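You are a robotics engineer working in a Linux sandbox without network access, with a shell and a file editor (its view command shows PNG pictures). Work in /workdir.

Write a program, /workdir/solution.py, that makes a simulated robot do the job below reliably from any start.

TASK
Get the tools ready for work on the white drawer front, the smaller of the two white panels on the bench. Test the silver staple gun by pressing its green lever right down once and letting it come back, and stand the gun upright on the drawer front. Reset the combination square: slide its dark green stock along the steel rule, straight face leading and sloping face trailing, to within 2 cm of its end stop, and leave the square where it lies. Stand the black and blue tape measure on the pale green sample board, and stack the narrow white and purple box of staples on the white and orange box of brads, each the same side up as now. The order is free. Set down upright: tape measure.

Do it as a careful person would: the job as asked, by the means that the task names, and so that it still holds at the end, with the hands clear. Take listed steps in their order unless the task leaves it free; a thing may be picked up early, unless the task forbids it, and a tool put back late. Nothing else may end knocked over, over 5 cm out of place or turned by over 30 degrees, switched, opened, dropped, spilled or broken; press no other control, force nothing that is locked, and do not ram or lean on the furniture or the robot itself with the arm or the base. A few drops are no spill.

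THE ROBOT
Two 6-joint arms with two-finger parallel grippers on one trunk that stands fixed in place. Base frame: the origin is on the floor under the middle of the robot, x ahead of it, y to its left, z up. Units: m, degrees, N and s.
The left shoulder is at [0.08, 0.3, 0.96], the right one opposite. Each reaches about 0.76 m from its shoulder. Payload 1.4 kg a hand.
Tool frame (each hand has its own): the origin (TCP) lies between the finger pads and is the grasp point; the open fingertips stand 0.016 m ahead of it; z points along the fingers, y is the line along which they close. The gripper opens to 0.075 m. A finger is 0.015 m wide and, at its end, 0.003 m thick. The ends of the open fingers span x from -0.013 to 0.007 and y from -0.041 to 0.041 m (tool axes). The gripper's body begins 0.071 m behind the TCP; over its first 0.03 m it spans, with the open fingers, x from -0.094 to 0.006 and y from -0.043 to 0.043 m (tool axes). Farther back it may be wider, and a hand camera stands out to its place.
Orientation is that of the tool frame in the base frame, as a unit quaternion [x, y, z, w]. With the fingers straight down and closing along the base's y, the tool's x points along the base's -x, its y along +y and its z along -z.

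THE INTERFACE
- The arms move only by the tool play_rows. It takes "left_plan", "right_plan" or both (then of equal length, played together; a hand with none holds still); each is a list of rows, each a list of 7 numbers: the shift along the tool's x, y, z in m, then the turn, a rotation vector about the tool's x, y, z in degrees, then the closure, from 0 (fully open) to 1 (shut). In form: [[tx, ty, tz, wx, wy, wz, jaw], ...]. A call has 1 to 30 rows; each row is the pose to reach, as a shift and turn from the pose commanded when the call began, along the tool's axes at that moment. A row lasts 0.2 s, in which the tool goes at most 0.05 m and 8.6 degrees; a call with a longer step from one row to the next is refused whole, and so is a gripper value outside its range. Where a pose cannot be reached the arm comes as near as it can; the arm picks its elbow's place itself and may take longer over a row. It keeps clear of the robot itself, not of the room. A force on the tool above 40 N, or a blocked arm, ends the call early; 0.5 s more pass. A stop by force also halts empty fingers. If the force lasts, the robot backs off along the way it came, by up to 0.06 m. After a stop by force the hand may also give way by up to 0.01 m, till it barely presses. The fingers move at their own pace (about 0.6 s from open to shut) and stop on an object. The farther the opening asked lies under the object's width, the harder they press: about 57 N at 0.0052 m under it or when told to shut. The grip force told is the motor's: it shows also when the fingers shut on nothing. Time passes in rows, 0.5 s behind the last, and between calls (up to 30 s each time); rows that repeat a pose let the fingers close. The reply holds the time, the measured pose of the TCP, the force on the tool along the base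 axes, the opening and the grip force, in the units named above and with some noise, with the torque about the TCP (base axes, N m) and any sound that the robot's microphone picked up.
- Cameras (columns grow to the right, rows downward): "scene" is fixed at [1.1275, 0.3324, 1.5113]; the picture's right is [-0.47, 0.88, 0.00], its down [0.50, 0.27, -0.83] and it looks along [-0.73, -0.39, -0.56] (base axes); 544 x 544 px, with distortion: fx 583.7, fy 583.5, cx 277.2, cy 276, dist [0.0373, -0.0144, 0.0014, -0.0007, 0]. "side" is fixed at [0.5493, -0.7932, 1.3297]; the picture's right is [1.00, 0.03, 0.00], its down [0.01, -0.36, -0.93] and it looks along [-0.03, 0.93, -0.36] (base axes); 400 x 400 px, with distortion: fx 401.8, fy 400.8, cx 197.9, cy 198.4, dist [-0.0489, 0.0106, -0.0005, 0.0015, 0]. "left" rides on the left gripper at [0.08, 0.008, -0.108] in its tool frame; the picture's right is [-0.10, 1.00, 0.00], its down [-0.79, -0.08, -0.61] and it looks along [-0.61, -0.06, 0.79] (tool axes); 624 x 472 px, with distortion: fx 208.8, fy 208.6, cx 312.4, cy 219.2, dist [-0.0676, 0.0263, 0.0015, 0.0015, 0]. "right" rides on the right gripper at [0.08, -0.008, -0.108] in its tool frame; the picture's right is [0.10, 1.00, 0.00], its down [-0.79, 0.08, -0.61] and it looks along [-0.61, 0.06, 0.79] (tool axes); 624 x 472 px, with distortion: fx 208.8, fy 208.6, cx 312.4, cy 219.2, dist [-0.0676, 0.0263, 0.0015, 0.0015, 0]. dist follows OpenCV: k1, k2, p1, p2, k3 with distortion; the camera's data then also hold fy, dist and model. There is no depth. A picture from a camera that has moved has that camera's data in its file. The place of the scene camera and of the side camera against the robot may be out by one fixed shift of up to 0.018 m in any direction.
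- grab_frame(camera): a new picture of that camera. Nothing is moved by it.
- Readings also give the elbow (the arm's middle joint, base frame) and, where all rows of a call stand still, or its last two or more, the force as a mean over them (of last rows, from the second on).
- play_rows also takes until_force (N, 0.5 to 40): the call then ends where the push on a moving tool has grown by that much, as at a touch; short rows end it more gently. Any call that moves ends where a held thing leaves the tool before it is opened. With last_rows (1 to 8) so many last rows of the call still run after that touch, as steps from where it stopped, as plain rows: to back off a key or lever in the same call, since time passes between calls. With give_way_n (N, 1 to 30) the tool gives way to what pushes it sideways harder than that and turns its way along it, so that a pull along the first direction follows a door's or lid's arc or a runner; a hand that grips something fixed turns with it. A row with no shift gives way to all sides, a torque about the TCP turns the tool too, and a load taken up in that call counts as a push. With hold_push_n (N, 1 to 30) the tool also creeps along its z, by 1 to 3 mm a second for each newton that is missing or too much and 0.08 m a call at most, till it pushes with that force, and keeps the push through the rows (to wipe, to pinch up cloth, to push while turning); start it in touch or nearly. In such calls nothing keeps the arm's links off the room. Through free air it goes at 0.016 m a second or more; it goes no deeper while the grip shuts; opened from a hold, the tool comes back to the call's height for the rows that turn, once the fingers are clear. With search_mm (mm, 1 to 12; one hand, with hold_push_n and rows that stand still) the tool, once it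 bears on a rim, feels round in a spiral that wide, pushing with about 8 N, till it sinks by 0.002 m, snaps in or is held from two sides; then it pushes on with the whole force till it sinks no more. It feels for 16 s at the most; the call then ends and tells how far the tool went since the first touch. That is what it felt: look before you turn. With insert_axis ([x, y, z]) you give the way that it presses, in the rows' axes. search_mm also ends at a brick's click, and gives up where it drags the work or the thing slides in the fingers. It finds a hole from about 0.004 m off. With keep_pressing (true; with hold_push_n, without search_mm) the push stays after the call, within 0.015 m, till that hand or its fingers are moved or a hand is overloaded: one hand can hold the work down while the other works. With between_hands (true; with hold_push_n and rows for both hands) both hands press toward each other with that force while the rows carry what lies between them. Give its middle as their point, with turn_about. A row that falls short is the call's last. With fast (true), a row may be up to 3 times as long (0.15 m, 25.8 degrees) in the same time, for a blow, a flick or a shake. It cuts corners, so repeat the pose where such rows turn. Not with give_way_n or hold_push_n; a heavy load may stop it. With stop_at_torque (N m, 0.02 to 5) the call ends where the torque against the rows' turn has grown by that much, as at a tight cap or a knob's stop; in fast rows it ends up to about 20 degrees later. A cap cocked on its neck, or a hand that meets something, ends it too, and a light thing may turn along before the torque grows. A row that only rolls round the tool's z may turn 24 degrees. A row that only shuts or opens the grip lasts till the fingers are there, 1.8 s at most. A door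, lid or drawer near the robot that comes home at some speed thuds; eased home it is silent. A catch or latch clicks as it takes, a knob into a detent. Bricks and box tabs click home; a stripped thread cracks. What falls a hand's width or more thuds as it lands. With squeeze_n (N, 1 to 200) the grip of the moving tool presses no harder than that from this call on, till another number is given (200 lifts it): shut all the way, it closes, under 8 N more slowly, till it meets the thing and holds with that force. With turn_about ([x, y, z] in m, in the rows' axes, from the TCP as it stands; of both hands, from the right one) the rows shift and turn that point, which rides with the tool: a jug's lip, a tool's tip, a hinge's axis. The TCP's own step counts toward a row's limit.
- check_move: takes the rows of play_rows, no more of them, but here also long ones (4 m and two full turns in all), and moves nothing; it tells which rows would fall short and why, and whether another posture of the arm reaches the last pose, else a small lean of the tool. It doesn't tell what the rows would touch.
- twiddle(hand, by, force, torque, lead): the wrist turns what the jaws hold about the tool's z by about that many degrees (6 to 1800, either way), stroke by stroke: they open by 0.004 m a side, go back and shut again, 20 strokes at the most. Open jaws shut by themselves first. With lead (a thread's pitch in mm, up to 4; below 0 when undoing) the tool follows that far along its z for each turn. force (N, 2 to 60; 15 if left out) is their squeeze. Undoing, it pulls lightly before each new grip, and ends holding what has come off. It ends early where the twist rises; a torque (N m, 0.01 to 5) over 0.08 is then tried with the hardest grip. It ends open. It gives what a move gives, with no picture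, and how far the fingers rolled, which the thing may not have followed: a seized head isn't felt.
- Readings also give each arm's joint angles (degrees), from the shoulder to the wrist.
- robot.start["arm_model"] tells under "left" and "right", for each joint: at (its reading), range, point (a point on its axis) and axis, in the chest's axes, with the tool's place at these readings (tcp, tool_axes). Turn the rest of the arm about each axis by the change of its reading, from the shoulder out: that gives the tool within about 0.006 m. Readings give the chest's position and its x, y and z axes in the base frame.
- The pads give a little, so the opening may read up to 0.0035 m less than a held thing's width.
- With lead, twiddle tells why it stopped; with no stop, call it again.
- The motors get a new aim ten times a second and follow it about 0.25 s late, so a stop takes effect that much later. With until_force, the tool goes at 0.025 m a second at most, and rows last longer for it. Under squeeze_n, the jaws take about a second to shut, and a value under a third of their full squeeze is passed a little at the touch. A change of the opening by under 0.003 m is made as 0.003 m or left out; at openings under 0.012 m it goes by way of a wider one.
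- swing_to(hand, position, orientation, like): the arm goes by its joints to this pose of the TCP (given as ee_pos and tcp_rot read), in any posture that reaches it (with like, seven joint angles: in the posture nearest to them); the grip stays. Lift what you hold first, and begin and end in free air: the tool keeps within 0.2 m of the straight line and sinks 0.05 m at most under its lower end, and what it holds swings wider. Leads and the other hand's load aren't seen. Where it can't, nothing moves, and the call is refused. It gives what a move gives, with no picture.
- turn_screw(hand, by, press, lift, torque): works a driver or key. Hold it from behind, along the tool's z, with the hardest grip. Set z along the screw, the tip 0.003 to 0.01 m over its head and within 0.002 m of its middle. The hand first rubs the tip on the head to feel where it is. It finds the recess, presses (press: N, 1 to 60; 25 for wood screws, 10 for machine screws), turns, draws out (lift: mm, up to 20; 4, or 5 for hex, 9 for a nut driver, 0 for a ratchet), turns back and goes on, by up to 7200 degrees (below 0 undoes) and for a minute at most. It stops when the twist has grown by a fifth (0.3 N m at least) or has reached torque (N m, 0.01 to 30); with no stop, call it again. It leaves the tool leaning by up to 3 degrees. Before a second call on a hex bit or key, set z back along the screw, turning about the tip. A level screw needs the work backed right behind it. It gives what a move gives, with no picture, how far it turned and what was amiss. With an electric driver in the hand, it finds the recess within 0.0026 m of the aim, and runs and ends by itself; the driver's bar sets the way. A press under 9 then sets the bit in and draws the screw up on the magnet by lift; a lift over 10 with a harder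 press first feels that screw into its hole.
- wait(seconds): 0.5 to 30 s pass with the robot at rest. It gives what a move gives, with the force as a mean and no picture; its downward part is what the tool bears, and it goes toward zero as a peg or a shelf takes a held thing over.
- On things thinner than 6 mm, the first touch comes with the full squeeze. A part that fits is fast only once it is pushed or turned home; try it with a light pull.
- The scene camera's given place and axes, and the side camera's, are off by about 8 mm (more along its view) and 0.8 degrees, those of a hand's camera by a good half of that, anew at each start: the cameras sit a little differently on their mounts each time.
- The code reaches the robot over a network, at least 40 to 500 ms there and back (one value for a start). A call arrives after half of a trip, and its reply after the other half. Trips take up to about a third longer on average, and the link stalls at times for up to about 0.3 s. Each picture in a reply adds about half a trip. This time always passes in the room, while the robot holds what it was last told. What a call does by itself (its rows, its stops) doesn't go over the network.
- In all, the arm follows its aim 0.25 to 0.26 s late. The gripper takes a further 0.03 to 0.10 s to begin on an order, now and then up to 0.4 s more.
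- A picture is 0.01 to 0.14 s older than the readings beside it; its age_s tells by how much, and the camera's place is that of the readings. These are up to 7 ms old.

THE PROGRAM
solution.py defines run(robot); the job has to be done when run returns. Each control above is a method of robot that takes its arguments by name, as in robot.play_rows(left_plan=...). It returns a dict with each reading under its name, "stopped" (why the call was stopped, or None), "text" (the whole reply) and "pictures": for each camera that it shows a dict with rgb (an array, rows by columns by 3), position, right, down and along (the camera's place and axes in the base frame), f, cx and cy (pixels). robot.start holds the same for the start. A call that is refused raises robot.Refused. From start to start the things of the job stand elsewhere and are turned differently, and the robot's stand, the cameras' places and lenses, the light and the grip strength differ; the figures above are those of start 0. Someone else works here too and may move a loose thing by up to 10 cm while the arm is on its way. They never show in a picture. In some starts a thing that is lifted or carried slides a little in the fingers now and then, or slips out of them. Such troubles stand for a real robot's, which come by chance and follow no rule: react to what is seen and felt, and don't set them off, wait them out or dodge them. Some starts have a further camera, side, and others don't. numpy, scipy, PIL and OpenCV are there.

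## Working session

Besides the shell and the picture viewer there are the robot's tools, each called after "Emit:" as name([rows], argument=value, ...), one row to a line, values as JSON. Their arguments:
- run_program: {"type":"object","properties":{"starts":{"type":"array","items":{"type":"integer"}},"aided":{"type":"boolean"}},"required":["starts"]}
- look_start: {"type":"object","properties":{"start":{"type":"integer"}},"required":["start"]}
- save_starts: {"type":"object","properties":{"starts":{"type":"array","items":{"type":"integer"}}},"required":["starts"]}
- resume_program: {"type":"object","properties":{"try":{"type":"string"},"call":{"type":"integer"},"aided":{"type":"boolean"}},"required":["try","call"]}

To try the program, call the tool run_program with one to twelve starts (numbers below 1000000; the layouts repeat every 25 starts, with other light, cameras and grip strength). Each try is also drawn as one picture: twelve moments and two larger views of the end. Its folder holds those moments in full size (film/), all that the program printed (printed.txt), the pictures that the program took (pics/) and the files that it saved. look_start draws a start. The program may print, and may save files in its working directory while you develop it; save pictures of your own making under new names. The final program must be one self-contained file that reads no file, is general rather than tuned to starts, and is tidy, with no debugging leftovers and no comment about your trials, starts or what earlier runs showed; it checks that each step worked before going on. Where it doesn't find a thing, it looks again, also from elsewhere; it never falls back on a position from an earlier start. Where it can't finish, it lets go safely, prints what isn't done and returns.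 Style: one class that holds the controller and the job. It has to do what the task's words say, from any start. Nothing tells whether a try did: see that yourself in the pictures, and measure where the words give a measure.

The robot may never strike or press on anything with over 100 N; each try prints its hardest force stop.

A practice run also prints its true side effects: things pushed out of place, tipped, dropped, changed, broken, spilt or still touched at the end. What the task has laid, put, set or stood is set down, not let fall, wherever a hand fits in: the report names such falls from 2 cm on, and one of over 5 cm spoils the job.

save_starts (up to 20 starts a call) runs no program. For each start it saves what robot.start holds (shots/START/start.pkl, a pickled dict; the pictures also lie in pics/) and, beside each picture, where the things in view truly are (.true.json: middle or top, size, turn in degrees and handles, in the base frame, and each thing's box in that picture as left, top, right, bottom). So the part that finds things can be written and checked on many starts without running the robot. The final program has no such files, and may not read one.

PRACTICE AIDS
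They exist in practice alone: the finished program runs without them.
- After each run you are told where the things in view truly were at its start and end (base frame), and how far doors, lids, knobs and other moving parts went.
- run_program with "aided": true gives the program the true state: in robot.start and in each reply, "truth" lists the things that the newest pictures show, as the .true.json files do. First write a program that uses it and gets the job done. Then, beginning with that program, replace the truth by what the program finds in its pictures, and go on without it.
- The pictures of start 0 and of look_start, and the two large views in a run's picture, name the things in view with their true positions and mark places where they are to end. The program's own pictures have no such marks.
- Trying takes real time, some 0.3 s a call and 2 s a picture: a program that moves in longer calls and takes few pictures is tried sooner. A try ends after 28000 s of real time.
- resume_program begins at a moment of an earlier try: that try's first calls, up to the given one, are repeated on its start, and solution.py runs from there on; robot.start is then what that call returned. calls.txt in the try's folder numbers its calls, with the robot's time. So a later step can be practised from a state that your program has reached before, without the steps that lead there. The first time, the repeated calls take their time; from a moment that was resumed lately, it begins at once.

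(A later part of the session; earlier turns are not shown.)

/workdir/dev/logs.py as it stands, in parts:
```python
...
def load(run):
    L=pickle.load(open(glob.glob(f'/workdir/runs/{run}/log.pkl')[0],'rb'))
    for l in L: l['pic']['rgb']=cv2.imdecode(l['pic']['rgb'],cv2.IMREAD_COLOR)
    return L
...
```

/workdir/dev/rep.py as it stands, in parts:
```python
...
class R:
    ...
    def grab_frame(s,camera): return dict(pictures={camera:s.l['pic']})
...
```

Emit:
run_program(starts=[178,179,182,162,163,164,165,166,167,168,169,170])

```text
start 178: the program ran to its end; ended at 356 s after 211 calls; force stops 0; side effects: none; picture: runs/042_start178/film.png
truly, at the start (base frame, m): staple gun lever middle [0.58, -0.225, 0.985], turned to -0.0 degrees (shut 0.0, open 18.0); staple gun middle [0.58, -0.2, 0.942], turned -90.0 degrees; drawer front middle [0.75, -0.05, 0.889], turned -90.0 degrees; tape measure middle [0.485, -0.096, 0.913], turned 92.0 degrees; painted sample board middle [0.58, -0.235, 0.886], turned -90.0 degrees; square stock middle [0.609, 0.041, 0.888], slid to 0.08 (shut 0.0, open 0.18); staple box middle [0.497, 0.0, 0.892], turned 14.0 degrees; brad box middle [0.48, -0.26, 0.895], turned -90.0 degrees; combination square middle [0.57, 0.03, 0.881], turned -90.0 degrees; lamp lead connector middle [0.725, -0.395, 0.884], turned -90.0 degrees; lamp lead middle [0.73, -0.455, 0.883]; lamp lead splice middle [0.73, -0.53, 0.883], turned -90.0 degrees
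truly, at the end (base frame, m): staple gun lever middle [0.747, -0.125, 0.984], turned to -0.0 degrees (shut 0.0, open 18.0); staple gun middle [0.747, -0.1, 0.941], turned -90.0 degrees; drawer front middle [0.75, -0.05, 0.889], turned -90.0 degrees; tape measure middle [0.578, -0.235, 0.925], turned 45.0 degrees; painted sample board middle [0.581, -0.234, 0.886], turned -90.0 degrees; square stock middle [0.612, 0.121, 0.888], slid to 0.0 (shut 0.0, open 0.18); staple box middle [0.479, -0.261, 0.922], turned 75.0 degrees; brad box middle [0.48, -0.26, 0.895], turned -90.0 degrees; combination square middle [0.572, 0.031, 0.881], turned -90.0 degrees
truly, parts that move: staple gun lever turns from 0 (shut) to 18 (open) degrees: -0 at the start, -0 to 18 on the way, -0 at the end; square stock slides from 0 (shut) to 180 (open) mm: 80 at the start, -0 to 80 on the way, 0 at the end; impact driver direction switch turns from -24 (shut) to 24 (open) degrees: -24 at the start, -24 to -24 on the way, -24 at the end; impact driver trigger slides from 0 (shut) to 8 (open) mm: -0 at the start, -0 to -0 on the way, -0 at the end; impact driver battery left release key turns from 0 (shut) to 8 (open) degrees: -0 at the start, -0 to -0 on the way, -0 at the end; fourth hinge screw slides from 0 (shut) to 12 (open) mm: 12 at the start, 12 to 12 on the way, 12 at the end; third hinge screw slides from 0 (shut) to 12 (open) mm: 0 at the start, 0 to 0 on the way, 0 at the end; hinge adjusting screw slides from 0 (shut) to 4 (open) mm: 0 at the start, 0 to 0 on the way, 0 at the end
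The tools are ready.

start 179: the program ran to its end; ended at 505 s after 263 calls; force stops 0; side effects: none; picture: runs/042_start179/film.png
truly, at the start (base frame, m): staple gun lever middle [0.58, -0.225, 0.985], turned to -0.0 degrees (shut 0.0, open 18.0); staple gun middle [0.58, -0.2, 0.942], turned -90.0 degrees; drawer front middle [0.75, -0.05, 0.889], turned -90.0 degrees; tape measure middle [0.48, -0.14, 0.913], turned -90.0 degrees; painted sample board middle [0.58, -0.235, 0.886], turned -90.0 degrees; square stock middle [0.609, 0.041, 0.888], slid to 0.08 (shut 0.0, open 0.18); staple box middle [0.506, 0.1, 0.892], turned -52.0 degrees; brad box middle [0.48, -0.26, 0.895], turned -90.0 degrees; combination square middle [0.57, 0.03, 0.881], turned -90.0 degrees; lamp lead connector middle [0.725, -0.395, 0.884], turned -90.0 degrees; lamp lead middle [0.73, -0.455, 0.883]; lamp lead splice middle [0.73, -0.53, 0.883], turned -90.0 degrees
truly, at the end (base frame, m): staple gun lever middle [0.747, -0.142, 0.984], turned to -0.0 degrees (shut 0.0, open 18.0); staple gun middle [0.747, -0.117, 0.941], turned -89.0 degrees; drawer front middle [0.75, -0.05, 0.889], turned -90.0 degrees; tape measure middle [0.578, -0.234, 0.925], turned -136.0 degrees; painted sample board middle [0.58, -0.234, 0.886], turned -90.0 degrees; square stock middle [0.611, 0.121, 0.888], slid to 0.0008 (shut 0.0, open 0.18); staple box middle [0.478, -0.263, 0.922], turned -105.0 degrees; brad box middle [0.48, -0.26, 0.895], turned -90.0 degrees; combination square middle [0.571, 0.031, 0.881], turned -90.0 degrees
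truly, parts that move: staple gun lever turns from 0 (shut) to 18 (open) degrees: -0 at the start, -0 to 18 on the way, -0 at the end; square stock slides from 0 (shut) to 180 (open) mm: 80 at the start, 0.8 to 80.1 on the way, 0.8 at the end; impact driver direction switch turns from -24 (shut) to 24 (open) degrees: -24 at the start, -24 to -24 on the way, -24 at the end; impact driver trigger slides from 0 (shut) to 8 (open) mm: -0 at the start, -0 to -0 on the way, -0 at the end; impact driver battery left release key turns from 0 (shut) to 8 (open) degrees: -0 at the start, -0 to -0 on the way, -0 at the end; impact driver chuck turns from 0 (shut) to 360 (open) degrees: 0 at the start, 0 to 0 on the way, 0 at the end; hinge adjusting screw slides from 0 (shut) to 4 (open) mm: 0 at the start, 0 to 0 on the way, 0 at the end; cordless drill battery right release key turns from 0 (shut) to 8 (open) degrees: -0 at the start, -0 to -0 on the way, -0 at the end
Trying to stack the staples on the brads: the staples isn't where it was.
The tools are ready.

start 182: the program ran to its end; ended at 365 s after 219 calls; force stops 0; side effects: none; picture: runs/042_start182/film.png
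truly, at the start (base frame, m): staple gun lever middle [0.58, -0.175, 0.985], turned to -0.0 degrees (shut 0.0, open 18.0); staple gun middle [0.58, -0.15, 0.942], turned -90.0 degrees; drawer front middle [0.748, -0.012, 0.889], turned 91.0 degrees; tape measure middle [0.466, -0.075, 0.913], turned 85.0 degrees; painted sample board middle [0.58, -0.185, 0.886], turned -90.0 degrees; square stock middle [0.609, 0.091, 0.888], slid to 0.08 (shut 0.0, open 0.18); staple box middle [0.512, 0.029, 0.892], turned 105.0 degrees; brad box middle [0.48, -0.21, 0.895], turned -90.0 degrees; combination square middle [0.57, 0.08, 0.881], turned -90.0 degrees; lamp lead connector middle [0.725, -0.345, 0.884], turned -90.0 degrees; lamp lead middle [0.73, -0.405, 0.883]; lamp lead splice middle [0.73, -0.48, 0.883], turned -90.0 degrees; lamp lead middle [0.73, -0.555, 0.883]; impact driver battery middle [0.83, -0.38, 0.905], turned 10.0 degrees
truly, at the end (base frame, m): staple gun lever middle [0.753, -0.087, 0.984], turned to -0.0 degrees (shut 0.0, open 18.0); staple gun middle [0.752, -0.062, 0.941], turned -89.0 degrees; drawer front middle [0.748, -0.012, 0.889], turned 91.0 degrees; tape measure middle [0.577, -0.187, 0.925], turned 45.0 degrees; painted sample board middle [0.58, -0.184, 0.886], turned -90.0 degrees; square stock middle [0.608, 0.165, 0.888], slid to 0.007 (shut 0.0, open 0.18); staple box middle [0.48, -0.213, 0.922], turned 88.0 degrees; brad box middle [0.48, -0.21, 0.895], turned -90.0 degrees; combination square middle [0.569, 0.081, 0.881], turned -89.0 degrees
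truly, parts that move: staple gun lever turns from 0 (shut) to 18 (open) degrees: -0 at the start, -0 to 18 on the way, -0 at the end; square stock slides from 0 (shut) to 180 (open) mm: 80 at the start, 7 to 80.1 on the way, 7 at the end; impact driver direction switch turns from -24 (shut) to 24 (open) degrees: -24 at the start, -24 to -24 on the way, -24 at the end; impact driver trigger slides from 0 (shut) to 8 (open) mm: -0 at the start, -0 to -0 on the way, -0 at the end; impact driver battery left release key turns from 0 (shut) to 8 (open) degrees: -0 at the start, -0 to -0 on the way, -0 at the end; fourth hinge screw slides from 0 (shut) to 12 (open) mm: 12 at the start, 12 to 12 on the way, 12 at the end; third hinge screw slides from 0 (shut) to 12 (open) mm: 0 at the start, 0 to 0 on the way, 0 at the end; cordless drill battery right release key turns from 0 (shut) to 8 (open) degrees: -0 at the start, -0 to -0 on the way, -0 at the end
The tools are ready.

start 162: the program ran to its end; ended at 453 s after 249 calls; force stops 0; side effects: none; picture: runs/042_start162/film.png
truly, at the start (base frame, m): staple gun lever middle [0.53, -0.125, 0.985], turned to -0.0 degrees (shut 0.0, open 18.0); staple gun middle [0.53, -0.1, 0.942], turned -90.0 degrees; drawer front middle [0.7, 0.05, 0.889], turned -90.0 degrees; tape measure middle [0.43, -0.04, 0.913], turned -90.0 degrees; painted sample board middle [0.53, -0.135, 0.886], turned -90.0 degrees; square stock middle [0.559, 0.141, 0.888], slid to 0.08 (shut 0.0, open 0.18); staple box middle [0.43, 0.165, 0.892], turned -111.0 degrees; brad box middle [0.43, -0.16, 0.895], turned -90.0 degrees; combination square middle [0.52, 0.13, 0.881], turned -90.0 degrees; lamp lead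 connector middle [0.675, -0.295, 0.884], turned -90.0 degrees; lamp lead middle [0.68, -0.355, 0.883]; lamp lead splice middle [0.68, -0.43, 0.883], turned -90.0 degrees; cross-head screwdriver middle [0.52, -0.695, 0.895], turned -90.0 degrees; lamp lead middle [0.68, -0.505, 0.883]
truly, at the end (base frame, m): staple gun lever middle [0.705, -0.027, 0.984], turned to -0.0 degrees (shut 0.0, open 18.0); staple gun middle [0.705, -0.002, 0.941], turned -91.0 degrees; drawer front middle [0.7, 0.05, 0.889], turned -90.0 degrees; tape measure middle [0.531, -0.131, 0.925], turned -121.0 degrees; painted sample board middle [0.53, -0.134, 0.886], turned -90.0 degrees; square stock middle [0.56, 0.217, 0.888], slid to 0.0054 (shut 0.0, open 0.18); staple box middle [0.428, -0.162, 0.922], turned -90.0 degrees; brad box middle [0.43, -0.16, 0.895], turned -90.0 degrees; combination square middle [0.521, 0.132, 0.881], turned -90.0 degrees; lamp lead connector middle [0.675, -0.295, 0.884], turned -90.0 degrees; impact driver direction switch middle [0.744, -0.336, 1.122], turned to -24.0 degrees (shut -24.0, open 24.0); lamp lead middle [0.68, -0.355, 0.883]; lamp lead splice middle [0.68, -0.43, 0.883], turned -90.0 degrees
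truly, parts that move: staple gun lever turns from 0 (shut) to 18 (open) degrees: -0 at the start, -0 to 18 on the way, -0 at the end; square stock slides from 0 (shut) to 180 (open) mm: 80 at the start, 5.4 to 80.1 on the way, 5.4 at the end; impact driver direction switch turns from -24 (shut) to 24 (open) degrees: -24 at the start, -24 to -24 on the way, -24 at the end; impact driver trigger slides from 0 (shut) to 8 (open) mm: -0 at the start, -0 to -0 on the way, -0 at the end; impact driver battery left release key turns from 0 (shut) to 8 (open) degrees: -0 at the start, -0 to -0 on the way, -0 at the end; fourth hinge screw slides from 0 (shut) to 12 (open) mm: 12 at the start, 12 to 12 on the way, 12 at the end; third hinge screw slides from 0 (shut) to 12 (open) mm: 0 at the start, 0 to 0 on the way, 0 at the end; second hinge screw slides from 0 (shut) to 12 (open) mm: 0 at the start, 0 to 0 on the way, 0 at the end
Trying to stack the staples on the brads: stopped in row 9 (right hand): the held thing left the tool; the commanded pose is now the measured one.
The tools are ready.

start 163: the program ran to its end; ended at 393 s after 217 calls; force stops 0; side effects: none; picture: runs/042_start163/film.png
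truly, at the start (base frame, m): staple gun lever middle [0.53, -0.225, 0.985], turned to -0.0 degrees (shut 0.0, open 18.0); staple gun middle [0.53, -0.2, 0.942], turned -90.0 degrees; drawer front middle [0.714, -0.078, 0.889], turned 90.0 degrees; tape measure middle [0.43, -0.14, 0.913], turned -90.0 degrees; painted sample board middle [0.53, -0.235, 0.886], turned -90.0 degrees; square stock middle [0.559, 0.041, 0.888], slid to 0.08 (shut 0.0, open 0.18); staple box middle [0.451, 0.011, 0.892], turned -174.0 degrees; brad box middle [0.43, -0.26, 0.895], turned -90.0 degrees; combination square middle [0.52, 0.03, 0.881], turned -90.0 degrees; lamp lead connector middle [0.675, -0.395, 0.884], turned -90.0 degrees; lamp lead middle [0.68, -0.455, 0.883]; lamp lead splice middle [0.68, -0.53, 0.883], turned -90.0 degrees
truly, at the end (base frame, m): staple gun lever middle [0.712, -0.152, 0.984], turned to -0.0 degrees (shut 0.0, open 18.0); staple gun middle [0.712, -0.127, 0.941], turned -90.0 degrees; drawer front middle [0.714, -0.078, 0.889], turned 90.0 degrees; tape measure middle [0.528, -0.238, 0.925], turned -105.0 degrees; painted sample board middle [0.53, -0.234, 0.886], turned -90.0 degrees; square stock middle [0.559, 0.112, 0.888], slid to 0.0097 (shut 0.0, open 0.18); staple box middle [0.435, -0.265, 0.922], turned 90.0 degrees; brad box middle [0.43, -0.26, 0.895], turned -90.0 degrees; combination square middle [0.52, 0.031, 0.881], turned -90.0 degrees; lamp lead connector middle [0.675, -0.395, 0.884], turned -90.0 degrees; impact driver direction switch middle [0.744, -0.436, 1.122], turned to -24.0 degrees (shut -24.0, open 24.0)
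truly, parts that move: staple gun lever turns from 0 (shut) to 18 (open) degrees: -0 at the start, -0 to 18 on the way, -0 at the end; square stock slides from 0 (shut) to 180 (open) mm: 80 at the start, 9.7 to 80 on the way, 9.7 at the end; impact driver direction switch turns from -24 (shut) to 24 (open) degrees: -24 at the start, -24 to -24 on the way, -24 at the end; impact driver trigger slides from 0 (shut) to 8 (open) mm: -0 at the start, -0 to -0 on the way, -0 at the end; impact driver battery left release key turns from 0 (shut) to 8 (open) degrees: -0 at the start, -0 to -0 on the way, -0 at the end; fourth hinge screw slides from 0 (shut) to 12 (open) mm: 12 at the start, 12 to 12 on the way, 12 at the end; third hinge screw slides from 0 (shut) to 12 (open) mm: 0 at the start, 0 to 0 on the way, 0 at the end; cordless drill battery right release key turns from 0 (shut) to 8 (open) degrees: -0 at the start, -0 to -0 on the way, -0 at the end
The tools are ready.

start 164: the program ran to its end; ended at 537 s after 299 calls; force stops 0; side effects: none; picture: runs/042_start164/film.png
truly, at the start (base frame, m): staple gun lever middle [0.53, -0.175, 0.985], turned to -0.0 degrees (shut 0.0, open 18.0); staple gun middle [0.53, -0.15, 0.942], turned -90.0 degrees; drawer front middle [0.717, -0.008, 0.889], turned -83.0 degrees; tape measure middle [0.423, -0.11, 0.913], turned 85.0 degrees; painted sample board middle [0.53, -0.185, 0.886], turned -90.0 degrees; square stock middle [0.559, 0.091, 0.888], slid to 0.08 (shut 0.0, open 0.18); staple box middle [0.442, 0.096, 0.892], turned -68.0 degrees; brad box middle [0.43, -0.21, 0.895], turned -90.0 degrees; combination square middle [0.52, 0.08, 0.881], turned -90.0 degrees; lamp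 lead connector middle [0.675, -0.345, 0.884], turned -90.0 degrees; lamp lead middle [0.68, -0.405, 0.883]; lamp lead splice middle [0.68, -0.48, 0.883], turned -90.0 degrees
truly, at the end (base frame, m): staple gun lever middle [0.723, -0.083, 0.984], turned to -0.0 degrees (shut 0.0, open 18.0); staple gun middle [0.72, -0.058, 0.941], turned -83.0 degrees; drawer front middle [0.717, -0.008, 0.889], turned -84.0 degrees; tape measure middle [0.529, -0.184, 0.925], turned 75.0 degrees; painted sample board middle [0.53, -0.184, 0.886], turned -90.0 degrees; square stock middle [0.557, 0.173, 0.888], slid to 0.0168 (shut 0.0, open 0.18); staple box middle [0.429, -0.212, 0.922], turned -59.0 degrees; brad box middle [0.43, -0.21, 0.895], turned -90.0 degrees; combination square middle [0.519, 0.099, 0.881], turned -89.0 degrees; lamp lead connector middle [0.675, -0.345, 0.884], turned -90.0 degrees; impact driver direction switch middle [0.744, -0.386, 1.122], turned to -24.0 degrees (shut -24.0, open 24.0); lamp lead middle [0.68, -0.405, 0.883]
truly, parts that move: staple gun lever turns from 0 (shut) to 18 (open) degrees: -0 at the start, -0 to 18 on the way, -0 at the end; square stock slides from 0 (shut) to 180 (open) mm: 80 at the start, 16.8 to 80.1 on the way, 16.8 at the end; impact driver direction switch turns from -24 (shut) to 24 (open) degrees: -24 at the start, -24 to -24 on the way, -24 at the end; impact driver trigger slides from 0 (shut) to 8 (open) mm: -0 at the start, -0 to -0 on the way, -0 at the end; impact driver battery left release key turns from 0 (shut) to 8 (open) degrees: -0 at the start, -0 to -0 on the way, -0 at the end; fourth hinge screw slides from 0 (shut) to 12 (open) mm: 12 at the start, 12 to 12 on the way, 12 at the end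; third hinge screw slides from 0 (shut) to 12 (open) mm: 0 at the start, 0 to 0 on the way, 0 at the end; impact driver chuck turns from 0 (shut) to 360 (open) degrees: 0 at the start, 0 to 0 on the way, 0 at the end
Trying to stack the staples on the brads: the staples slid down in the fingers.
The tools are ready.

start 165: the program ran to its end; ended at 393 s after 223 calls; force stops 0; side effects: none; picture: runs/042_start165/film.png
truly, at the start (base frame, m): staple gun lever middle [0.53, -0.225, 0.985], turned to -0.0 degrees (shut 0.0, open 18.0); staple gun middle [0.53, -0.2, 0.942], turned -90.0 degrees; drawer front middle [0.695, -0.13, 0.889], turned 89.0 degrees; tape measure middle [0.43, -0.14, 0.913], turned -90.0 degrees; painted sample board middle [0.53, -0.235, 0.886], turned -90.0 degrees; square stock middle [0.559, 0.041, 0.888], slid to 0.08 (shut 0.0, open 0.18); staple box middle [0.446, 0.056, 0.892], turned 169.0 degrees; brad box middle [0.43, -0.26, 0.895], turned -90.0 degrees; combination square middle [0.52, 0.03, 0.881], turned -90.0 degrees; lamp lead connector middle [0.675, -0.395, 0.884], turned -90.0 degrees; lamp lead middle [0.68, -0.455, 0.883]; lamp lead splice middle [0.68, -0.53, 0.883], turned -90.0 degrees
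truly, at the end (base frame, m): staple gun lever middle [0.691, -0.202, 0.984], turned to -0.0 degrees (shut 0.0, open 18.0); staple gun middle [0.692, -0.177, 0.941], turned -90.0 degrees; drawer front middle [0.695, -0.13, 0.889], turned 89.0 degrees; tape measure middle [0.53, -0.237, 0.925], turned -106.0 degrees; painted sample board middle [0.53, -0.234, 0.886], turned -90.0 degrees; square stock middle [0.562, 0.121, 0.888], slid to 0.0 (shut 0.0, open 0.18); staple box middle [0.435, -0.263, 0.922], turned 90.0 degrees; brad box middle [0.43, -0.26, 0.895], turned -90.0 degrees; combination square middle [0.522, 0.031, 0.881], turned -91.0 degrees; lamp lead connector middle [0.675, -0.395, 0.884], turned -90.0 degrees; impact driver direction switch middle [0.744, -0.436, 1.122], turned to -24.0 degrees (shut -24.0, open 24.0)
truly, parts that move: staple gun lever turns from 0 (shut) to 18 (open) degrees: -0 at the start, -0 to 18 on the way, -0 at the end; square stock slides from 0 (shut) to 180 (open) mm: 80 at the start, -0 to 80 on the way, 0 at the end; impact driver direction switch turns from -24 (shut) to 24 (open) degrees: -24 at the start, -24 to -24 on the way, -24 at the end; impact driver trigger slides from 0 (shut) to 8 (open) mm: -0 at the start, -0 to -0 on the way, -0 at the end; impact driver battery left release key turns from 0 (shut) to 8 (open) degrees: -0 at the start, -0 to -0 on the way, -0 at the end; fourth hinge screw slides from 0 (shut) to 12 (open) mm: 12 at the start, 12 to 12 on the way, 12 at the end; third hinge screw slides from 0 (shut) to 12 (open) mm: 0 at the start, 0 to 0 on the way, 0 at the end; cordless drill battery right release key turns from 0 (shut) to 8 (open) degrees: -0 at the start, -0 to -0 on the way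, -0 at the end
The tools are ready.

start 166: the program ran to its end; ended at 469 s after 251 calls; force stops 0; side effects: none; picture: runs/042_start166/film.png
truly, at the start (base frame, m): staple gun lever middle [0.53, -0.175, 0.985], turned to -0.0 degrees (shut 0.0, open 18.0); staple gun middle [0.53, -0.15, 0.942], turned -90.0 degrees; drawer front middle [0.7, 0.0, 0.889], turned -90.0 degrees; tape measure middle [0.43, -0.09, 0.913], turned -90.0 degrees; painted sample board middle [0.53, -0.185, 0.886], turned -90.0 degrees; square stock middle [0.559, 0.091, 0.888], slid to 0.08 (shut 0.0, open 0.18); staple box middle [0.477, 0.063, 0.892], turned 101.0 degrees; brad box middle [0.43, -0.21, 0.895], turned -90.0 degrees; combination square middle [0.52, 0.08, 0.881], turned -90.0 degrees; lamp lead connector middle [0.675, -0.345, 0.884], turned -90.0 degrees; lamp lead middle [0.68, -0.405, 0.883]; lamp lead splice middle [0.68, -0.48, 0.883], turned -90.0 degrees
truly, at the end (base frame, m): staple gun lever middle [0.703, -0.098, 0.984], turned to -0.0 degrees (shut 0.0, open 18.0); staple gun middle [0.703, -0.073, 0.941], turned -91.0 degrees; drawer front middle [0.7, 0.0, 0.889], turned -90.0 degrees; tape measure middle [0.531, -0.183, 0.925], turned -105.0 degrees; painted sample board middle [0.53, -0.184, 0.886], turned -90.0 degrees; square stock middle [0.561, 0.172, 0.888], slid to 0.0 (shut 0.0, open 0.18); staple box middle [0.431, -0.21, 0.922], turned 90.0 degrees; brad box middle [0.43, -0.21, 0.895], turned -90.0 degrees; combination square middle [0.521, 0.082, 0.881], turned -90.0 degrees; lamp lead connector middle [0.675, -0.345, 0.884], turned -90.0 degrees; impact driver direction switch middle [0.744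, -0.386, 1.122], turned to -24.0 degrees (shut -24.0, open 24.0); lamp lead middle [0.68, -0.405, 0.883]
truly, parts that move: staple gun lever turns from 0 (shut) to 18 (open) degrees: -0 at the start, -0 to 18 on the way, -0 at the end; square stock slides from 0 (shut) to 180 (open) mm: 80 at the start, -0 to 80 on the way, 0 at the end; impact driver direction switch turns from -24 (shut) to 24 (open) degrees: -24 at the start, -24 to -24 on the way, -24 at the end; impact driver trigger slides from 0 (shut) to 8 (open) mm: -0 at the start, -0 to -0 on the way, -0 at the end; impact driver battery left release key turns from 0 (shut) to 8 (open) degrees: -0 at the start, -0 to -0 on the way, -0 at the end; fourth hinge screw slides from 0 (shut) to 12 (open) mm: 12 at the start, 12 to 12 on the way, 12 at the end; third hinge screw slides from 0 (shut) to 12 (open) mm: 0 at the start, 0 to 0 on the way, 0 at the end; cordless drill battery right release key turns from 0 (shut) to 8 (open) degrees: -0 at the start, -0 to -0 on the way, -0 at the end
Trying to stack the staples on the brads: the staples slid down in the fingers.
The tools are ready.

start 167: the program ran to its end; ended at 392 s after 229 calls; force stops 0; side effects: none; picture: runs/042_start167/film.png
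truly, at the start (base frame, m): staple gun lever middle [0.53, -0.175, 0.985], turned to -0.0 degrees (shut 0.0, open 18.0); staple gun middle [0.53, -0.15, 0.942], turned -90.0 degrees; drawer front middle [0.7, 0.0, 0.889], turned -90.0 degrees; tape measure middle [0.417, -0.041, 0.913], turned -91.0 degrees; painted sample board middle [0.53, -0.185, 0.886], turned -90.0 degrees; square stock middle [0.559, 0.091, 0.888], slid to 0.08 (shut 0.0, open 0.18); staple box middle [0.471, 0.139, 0.892], turned -94.0 degrees; brad box middle [0.43, -0.21, 0.895], turned -90.0 degrees; combination square middle [0.52, 0.08, 0.881], turned -90.0 degrees; lamp lead connector middle [0.675, -0.345, 0.884], turned -90.0 degrees; lamp lead middle [0.68, -0.405, 0.883]; lamp lead splice middle [0.68, -0.48, 0.883], turned -90.0 degrees
truly, at the end (base frame, m): staple gun lever middle [0.698, -0.074, 0.984], turned to -0.0 degrees (shut 0.0, open 18.0); staple gun middle [0.698, -0.049, 0.941], turned -90.0 degrees; drawer front middle [0.7, 0.0, 0.889], turned -90.0 degrees; tape measure middle [0.526, -0.185, 0.925], turned -106.0 degrees; painted sample board middle [0.53, -0.184, 0.886], turned -90.0 degrees; square stock middle [0.559, 0.167, 0.888], slid to 0.0045 (shut 0.0, open 0.18); staple box middle [0.429, -0.209, 0.922], turned -90.0 degrees; brad box middle [0.43, -0.21, 0.895], turned -90.0 degrees; combination square middle [0.52, 0.081, 0.881], turned -90.0 degrees; lamp lead connector middle [0.675, -0.345, 0.884], turned -90.0 degrees; impact driver direction switch middle [0.744, -0.386, 1.122], turned to -24.0 degrees (shut -24.0, open 24.0); lamp lead middle [0.68, -0.405, 0.883]
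truly, parts that move: staple gun lever turns from 0 (shut) to 18 (open) degrees: -0 at the start, -0 to 18 on the way, -0 at the end; square stock slides from 0 (shut) to 180 (open) mm: 80 at the start, 4.5 to 80.1 on the way, 4.5 at the end; impact driver direction switch turns from -24 (shut) to 24 (open) degrees: -24 at the start, -24 to -24 on the way, -24 at the end; impact driver trigger slides from 0 (shut) to 8 (open) mm: -0 at the start, -0 to -0 on the way, -0 at the end; impact driver battery left release key turns from 0 (shut) to 8 (open) degrees: -0 at the start, -0 to -0 on the way, -0 at the end; fourth hinge screw slides from 0 (shut) to 12 (open) mm: 12 at the start, 12 to 12 on the way, 12 at the end; third hinge screw slides from 0 (shut) to 12 (open) mm: 0 at the start, 0 to 0 on the way, 0 at the end; second hinge screw slides from 0 (shut) to 12 (open) mm: 0 at the start, 0 to 0 on the way, 0 at the end
The tools are ready.

start 168: the program ran to its end; ended at 366 s after 218 calls; force stops 0; side effects: none; picture: runs/042_start168/film.png
truly, at the start (base frame, m): staple gun lever middle [0.53, -0.175, 0.985], turned to -0.0 degrees (shut 0.0, open 18.0); staple gun middle [0.53, -0.15, 0.942], turned -90.0 degrees; drawer front middle [0.7, 0.0, 0.889], turned -90.0 degrees; tape measure middle [0.421, 0.045, 0.913], turned 81.0 degrees; painted sample board middle [0.53, -0.185, 0.886], turned -90.0 degrees; square stock middle [0.559, 0.091, 0.888], slid to 0.08 (shut 0.0, open 0.18); staple box middle [0.476, 0.076, 0.892], turned -91.0 degrees; brad box middle [0.43, -0.21, 0.895], turned -90.0 degrees; combination square middle [0.52, 0.08, 0.881], turned -90.0 degrees; lamp lead connector middle [0.675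, -0.345, 0.884], turned -90.0 degrees; lamp lead middle [0.68, -0.405, 0.883]; lamp lead splice middle [0.68, -0.48, 0.883], turned -90.0 degrees
truly, at the end (base frame, m): staple gun lever middle [0.699, -0.076, 0.984], turned to -0.0 degrees (shut 0.0, open 18.0); staple gun middle [0.699, -0.051, 0.941], turned -90.0 degrees; drawer front middle [0.7, 0.0, 0.889], turned -90.0 degrees; tape measure middle [0.527, -0.186, 0.925], turned 76.0 degrees; painted sample board middle [0.53, -0.184, 0.886], turned -90.0 degrees; square stock middle [0.561, 0.171, 0.888], slid to 0.0 (shut 0.0, open 0.18); staple box middle [0.428, -0.214, 0.922], turned -90.0 degrees; brad box middle [0.43, -0.21, 0.895], turned -90.0 degrees; combination square middle [0.521, 0.081, 0.881], turned -90.0 degrees; lamp lead connector middle [0.675, -0.345, 0.884], turned -90.0 degrees; impact driver direction switch middle [0.744, -0.386, 1.122], turned to -24.0 degrees (shut -24.0, open 24.0); lamp lead middle [0.68, -0.405, 0.883]
truly, parts that move: staple gun lever turns from 0 (shut) to 18 (open) degrees: -0 at the start, -0 to 18 on the way, -0 at the end; square stock slides from 0 (shut) to 180 (open) mm: 80 at the start, -0 to 80 on the way, 0 at the end; impact driver direction switch turns from -24 (shut) to 24 (open) degrees: -24 at the start, -24 to -24 on the way, -24 at the end; impact driver trigger slides from 0 (shut) to 8 (open) mm: -0 at the start, -0 to -0 on the way, -0 at the end; impact driver battery left release key turns from 0 (shut) to 8 (open) degrees: -0 at the start, -0 to -0 on the way, -0 at the end; fourth hinge screw slides from 0 (shut) to 12 (open) mm: 12 at the start, 12 to 12 on the way, 12 at the end; third hinge screw slides from 0 (shut)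 to 12 (open) mm: 0 at the start, 0 to 0 on the way, 0 at the end; cordless drill battery right release key turns from 0 (shut) to 8 (open) degrees: -0 at the start, -0 to -0 on the way, -0 at the end
The tools are ready.

start 169: the program ran to its end; ended at 442 s after 216 calls; force stops 0; side effects: none; picture: runs/042_start169/film.png
truly, at the start (base frame, m): staple gun lever middle [0.58, -0.225, 0.985], turned to -0.0 degrees (shut 0.0, open 18.0); staple gun middle [0.58, -0.2, 0.942], turned -90.0 degrees; drawer front middle [0.75, -0.05, 0.889], turned -90.0 degrees; tape measure middle [0.478, -0.085, 0.913], turned -9.0 degrees; painted sample board middle [0.58, -0.235, 0.886], turned -90.0 degrees; square stock middle [0.609, 0.041, 0.888], slid to 0.08 (shut 0.0, open 0.18); staple box middle [0.504, 0.028, 0.892], turned 79.0 degrees; brad box middle [0.48, -0.26, 0.895], turned -90.0 degrees; combination square middle [0.57, 0.03, 0.881], turned -90.0 degrees; lamp lead connector middle [0.725, -0.395, 0.884], turned -90.0 degrees; lamp lead middle [0.73, -0.455, 0.883]; lamp lead splice middle [0.73, -0.53, 0.883], turned -90.0 degrees
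truly, at the end (base frame, m): staple gun lever middle [0.748, -0.124, 0.984], turned to -0.0 degrees (shut 0.0, open 18.0); staple gun middle [0.748, -0.099, 0.941], turned -90.0 degrees; drawer front middle [0.75, -0.05, 0.889], turned -90.0 degrees; tape measure middle [0.578, -0.235, 0.925], turned 0.0 degrees; painted sample board middle [0.58, -0.234, 0.886], turned -90.0 degrees; square stock middle [0.609, 0.121, 0.888], slid to 0.0 (shut 0.0, open 0.18); staple box middle [0.479, -0.26, 0.922], turned 90.0 degrees; brad box middle [0.48, -0.26, 0.895], turned -90.0 degrees; combination square middle [0.57, 0.031, 0.881], turned -90.0 degrees
truly, parts that move: staple gun lever turns from 0 (shut) to 18 (open) degrees: -0 at the start, -0 to 17.8 on the way, -0 at the end; square stock slides from 0 (shut) to 180 (open) mm: 80 at the start, -0 to 80 on the way, 0 at the end; impact driver direction switch turns from -24 (shut) to 24 (open) degrees: -24 at the start, -24 to -24 on the way, -24 at the end; impact driver battery left release key turns from 0 (shut) to 8 (open) degrees: -0 at the start, -0 to -0 on the way, -0 at the end; impact driver trigger slides from 0 (shut) to 8 (open) mm: -0 at the start, -0 to -0 on the way, -0 at the end; fourth hinge screw slides from 0 (shut) to 12 (open) mm: 12 at the start, 12 to 12 on the way, 12 at the end; third hinge screw slides from 0 (shut) to 12 (open) mm: 0 at the start, 0 to 0 on the way, 0 at the end; second hinge screw slides from 0 (shut) to 12 (open) mm: 0 at the start, 0 to 0 on the way, 0 at the end
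The tools are ready.

start 170: the program ran to its end; ended at 367 s after 214 calls; force stops 0; side effects: none; picture: runs/042_start170/film.png
truly, at the start (base frame, m): staple gun lever middle [0.58, -0.175, 0.985], turned to -0.0 degrees (shut 0.0, open 18.0); staple gun middle [0.58, -0.15, 0.942], turned -90.0 degrees; drawer front middle [0.75, 0.0, 0.889], turned -90.0 degrees; tape measure middle [0.486, -0.027, 0.913], turned -168.0 degrees; painted sample board middle [0.58, -0.185, 0.886], turned -90.0 degrees; square stock middle [0.609, 0.091, 0.888], slid to 0.08 (shut 0.0, open 0.18); staple box middle [0.489, 0.05, 0.892], turned 22.0 degrees; brad box middle [0.48, -0.21, 0.895], turned -90.0 degrees; combination square middle [0.57, 0.08, 0.881], turned -90.0 degrees; lamp lead connector middle [0.725, -0.345, 0.884], turned -90.0 degrees; lamp lead middle [0.73, -0.405, 0.883]; lamp lead splice middle [0.73, -0.48, 0.883], turned -90.0 degrees; lamp lead middle [0.73, -0.555, 0.883]; impact driver battery middle [0.83, -0.38, 0.905], turned 10.0 degrees
truly, at the end (base frame, m): staple gun lever middle [0.751, -0.075, 0.984], turned to -0.0 degrees (shut 0.0, open 18.0); staple gun middle [0.751, -0.05, 0.941], turned -90.0 degrees; drawer front middle [0.75, 0.0, 0.889], turned -90.0 degrees; tape measure middle [0.582, -0.185, 0.925], turned -166.0 degrees; painted sample board middle [0.58, -0.184, 0.886], turned -90.0 degrees; square stock middle [0.609, 0.17, 0.888], slid to 0.0015 (shut 0.0, open 0.18); staple box middle [0.48, -0.208, 0.922], turned 90.0 degrees; brad box middle [0.48, -0.21, 0.895], turned -90.0 degrees; combination square middle [0.57, 0.081, 0.881], turned -90.0 degrees
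truly, parts that move: staple gun lever turns from 0 (shut) to 18 (open) degrees: -0 at the start, -0 to 18 on the way, -0 at the end; square stock slides from 0 (shut) to 180 (open) mm: 80 at the start, 1.5 to 80 on the way, 1.5 at the end; impact driver direction switch turns from -24 (shut) to 24 (open) degrees: -24 at the start, -24 to -24 on the way, -24 at the end; impact driver trigger slides from 0 (shut) to 8 (open) mm: -0 at the start, -0 to -0 on the way, -0 at the end; impact driver battery left release key turns from 0 (shut) to 8 (open) degrees: -0 at the start, -0 to -0 on the way, -0 at the end; fourth hinge screw slides from 0 (shut) to 12 (open) mm: 12 at the start, 12 to 12 on the way, 12 at the end; third hinge screw slides from 0 (shut) to 12 (open) mm: 0 at the start, 0 to 0 on the way, 0 at the end; cordless drill battery right release key turns from 0 (shut) to 8 (open) degrees: -0 at the start, -0 to -0 on the way, -0 at the end
The tools are ready.
```

View /workdir/runs/042_start164/film.png

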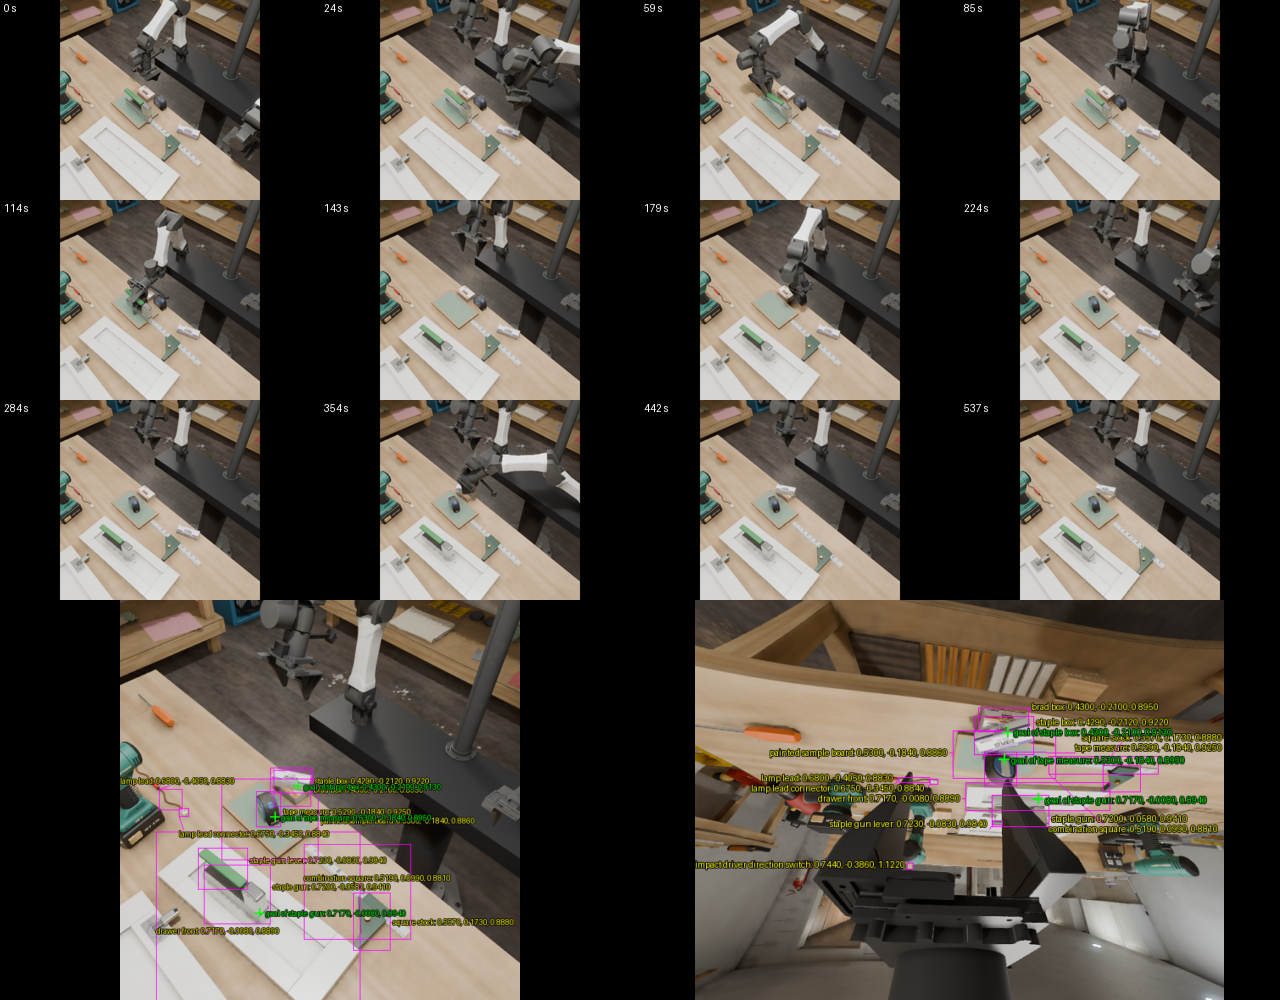

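```bash
cd /workdir && cat > dev/grabs.py <<'EOF'
import json,glob,os,sys
d='/workdir/runs/'+sys.argv[1]; lo,hi=int(sys.argv[2]),int(sys.argv[3])
calls=[l.split() for l in open(d+'/calls.txt')]
pics=[p for p in sorted(glob.glob(d+'/pics/*.png')) if not os.path.basename(p).startswith('000')]
it=iter(pics); out=[]
for c in calls:
    if c[-1]=='grab_frame':
        p=next(it); j=json.load(open(p[:-3]+'json')); s=f"{c[0]}:{os.path.basename(p)[:-4]}@z{j['position'][2]:.2f}"
    else: s=f"{c[0]}:{c[1]}{c[-1][0]}"
    if lo<=int(c[0])<=hi: out.append(s)
print(' '.join(out))
EOF
python3 dev/grabs.py 042_start164 235 300
```

```text
235:435.8p 236:438.3p 237:442.0p 238:444.1p 239:279_right@z1.20 240:446.3p 241:281_right@z1.14 242:448.2p 243:283_right@z1.16 244:451.6p 245:453.7p 246:286_left@z1.20 247:455.9p 248:288_left@z1.14 249:457.9p 250:290_left@z1.16 251:461.1p 252:467.7p 253:294_right@z1.01 254:469.9p 255:473.3p 256:297_right@z0.99 257:475.0p 258:477.3p 259:480.6p 260:301_left@z1.03 261:482.9p 262:486.2p 263:304_left@z1.00 264:488.5p 265:306_right@z0.98 266:490.7p 267:308_right@z0.98 268:492.3p 269:311_right@z0.98 270:494.0p 271:313_right@z0.98 272:495.7p 273:315_right@z0.98 274:497.3p 275:317_right@z0.98 276:498.8p 277:319_right@z0.98 278:500.4p 279:321_right@z0.98 280:502.8p 281:505.7p 282:509.0p 283:511.3p 284:513.8p 285:517.5p 286:519.5p 287:330_right@z1.20 288:521.8p 289:332_right@z1.14 290:523.8p 291:334_right@z1.16 292:527.1p 293:529.3p 294:337_left@z1.20 295:531.5p 296:339_left@z1.14 297:533.5p 298:341_left@z1.16 299:536.6p
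```

```bash
cd /workdir && python3 - <<'EOF'
import cv2, numpy as np
d='/workdir/runs/042_start164/pics/'
ims=[cv2.imread(d+f'{n}_right.png') for n in (297,306,308,311,313,315,317,319,321)]
ims=[cv2.resize(i[110:300,190:450],None,fx=2,fy=2,interpolation=cv2.INTER_CUBIC) for i in ims]
cv2.imwrite('/workdir/view/a.png',np.vstack([np.hstack(ims[k:k+3]) for k in (0,3,6)]))
EOF
for d in runs/029_* runs/033_start157; do echo $d $(grep shows $d/notes.txt | awk '{print $3}'); done; cat dev/t_pin.py | head -30
```

```text
runs/029_start121 0.416 0.417 0.419 0.421 0.441 0.437
runs/029_start122 0.312 0.317 0.314 0.313 0.325 0.356
runs/029_start123 0.361 0.357 0.359 0.353 0.381 0.377
runs/029_start124 0.356 0.352 0.357 0.368 0.394 0.357
runs/029_start125 0.342 0.348 0.351 0.345 0.379 0.388
runs/029_start127 0.321 0.324 0.314 0.331 0.342 0.345
runs/029_start131 0.336 0.334 0.340 0.331 0.381 0.344
runs/029_start134 0.345 0.348 0.346 0.350 0.354 0.360
runs/029_start139 0.369 0.371 0.373 0.374 0.389 0.390
runs/029_start140 0.297 0.298 0.300 0.301 0.337 0.301
runs/029_start141 0.346 0.349 0.347 0.344 0.378 0.388
runs/029_start143 0.341 0.338 0.349 0.346 0.414 0.391
runs/033_start157
from rep import *
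import glob
def motor(j,h,q):
    e,w,t=(j.stand[h]@x for x in j.links(q+j.offset[h]))
    m=w@turn(Y,q[3]+j.offset[h][3])@shift(.074*X)
    return apply(m,[[0,0,0],[0,0,.025],[0,0,.05],[0,0,.075]])
def gap(j,q,ql):
    c,r=j.arm_balls('right',q,0);c2,r2=j.arm_balls('left',ql,WIDEST)
    c=np.vstack([c,motor(j,'right',q)]);c2=np.vstack([c2,motor(j,'left',ql)]);r=np.r_[r,[.034]*4];r2=np.r_[r2,[.034]*4]
    return (np.linalg.norm(c[:,None]-c2,axis=-1)-r[:,None]-r2).min()
for d in sorted(glob.glob('/workdir/runs/02[356]_start*')):
    L=load(d.split('/')[-1]); j=job(L)
    l=next(l for l in L if l['tag']=='reset_square:rule'); j.restore(l)
    out=[]
    # actual
    act=[]
    for l2 in L:
        if l2['tag']=='reset_square:stock':
            j.reading=l2['read']; act.append(gap(j,j.read_joints('right'),j.read_joints('left')))
    for x,s in ((0.12, -0.3),(0.12, -0.4), (0.11, -0.45),(0.13,-0.45),(0.135,-0.3)):
        q=j.inverse('right',j.things['rule']@j.fingertip_on('right','rule',[x,0,.003],s,0))
        a=j.gap_to_things(*j.arm_balls('right',q,0),('bench','rule'))
        bs=[]
        for hs in (-0.3,-0.2,-0.1):
            hook=j.things['stock']@j.fingertip_on('left','stock',[0.038,-0.006,0.003],hs,WIDEST)
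            bs.append(min(gap(j,q,j.inverse('left',shift(z*Z)@hook)) for z in (0,.012,.045)))
        out.append(f"{1000*a:3.0f}|"+'/'.join(f'{1000*b:3.0f}' for b in bs))
    print(d[-12:],f'act {1000*min(act):3.0f}  ','   '.join(out))
```

View /workdir/view/a.png

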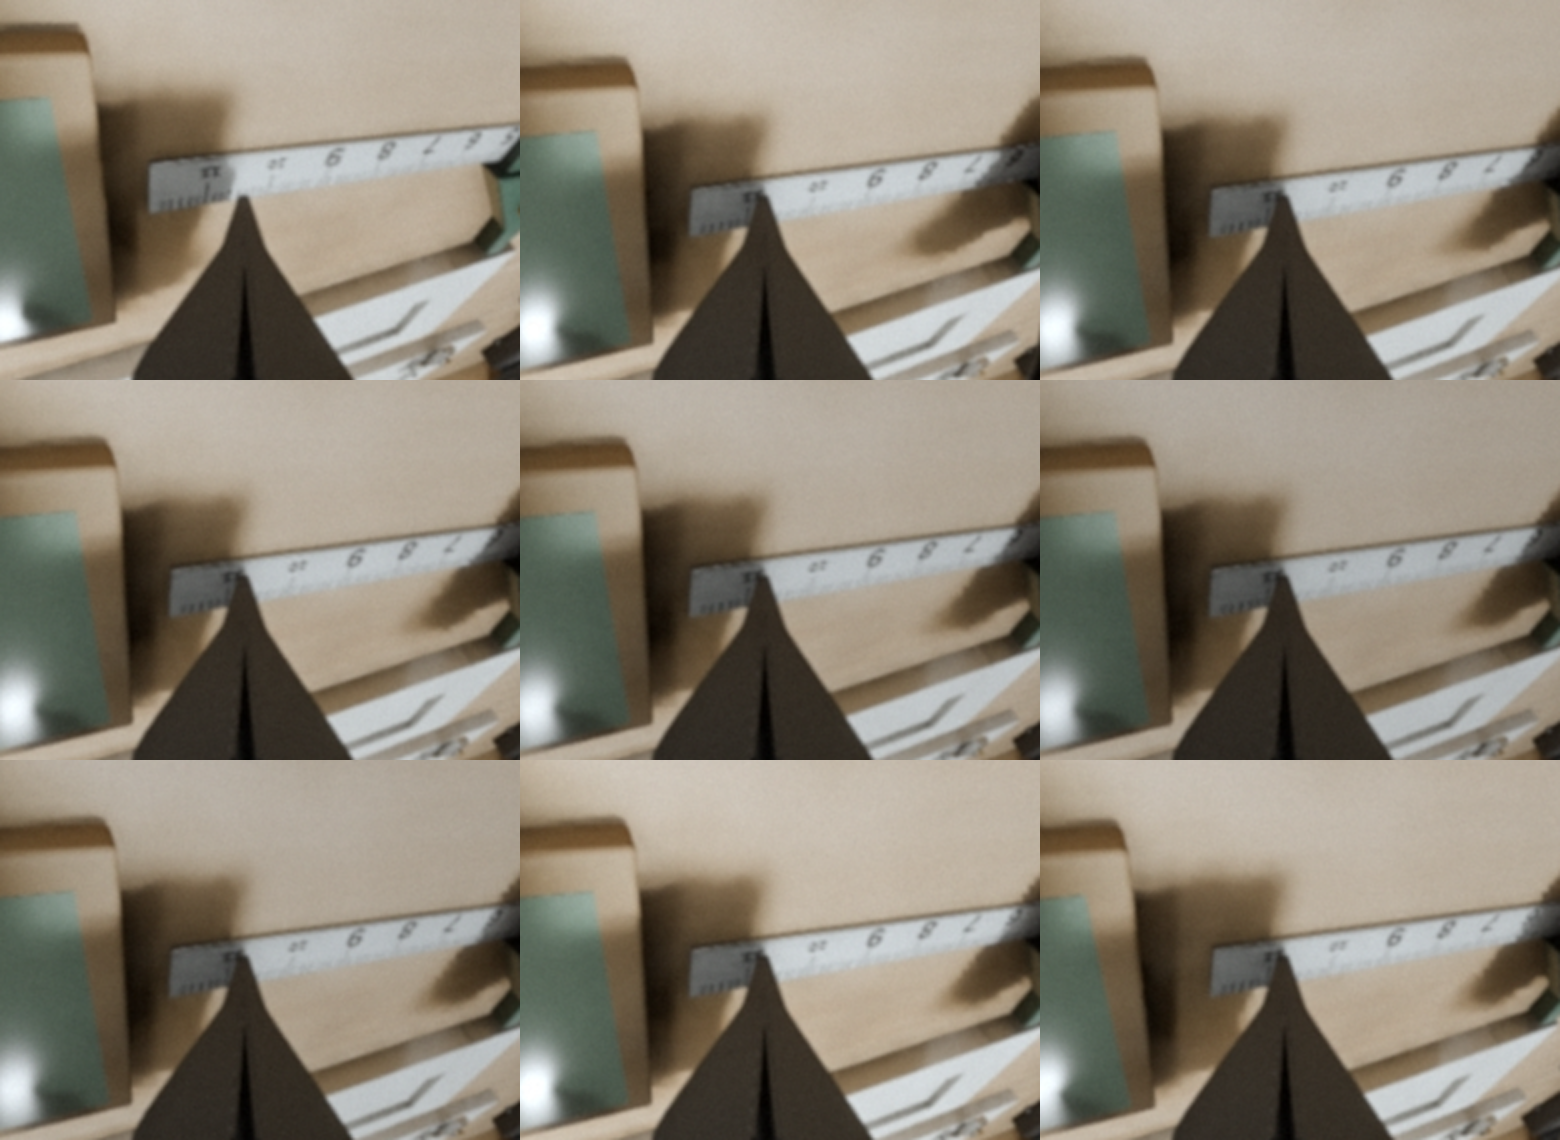

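```bash
cd /workdir && cat > dev/probe4.py <<'EOF'
def run(robot):
    s = robot.start
    print([l for l in s["text"].splitlines() if l.startswith(("clock", "left_ee", "left_wrist", "right_ee", "right_wrist", "heard", "stopped"))])
    r = robot.grab_frame(camera="scene")
    print([(t["name"], t["centre"], t.get("yaw"), t.get("now")) for t in r.get("truth") or [] if "square" in t["name"]])
EOF
cp dev/probe4.py solution.py
```

```text
(no output)
```

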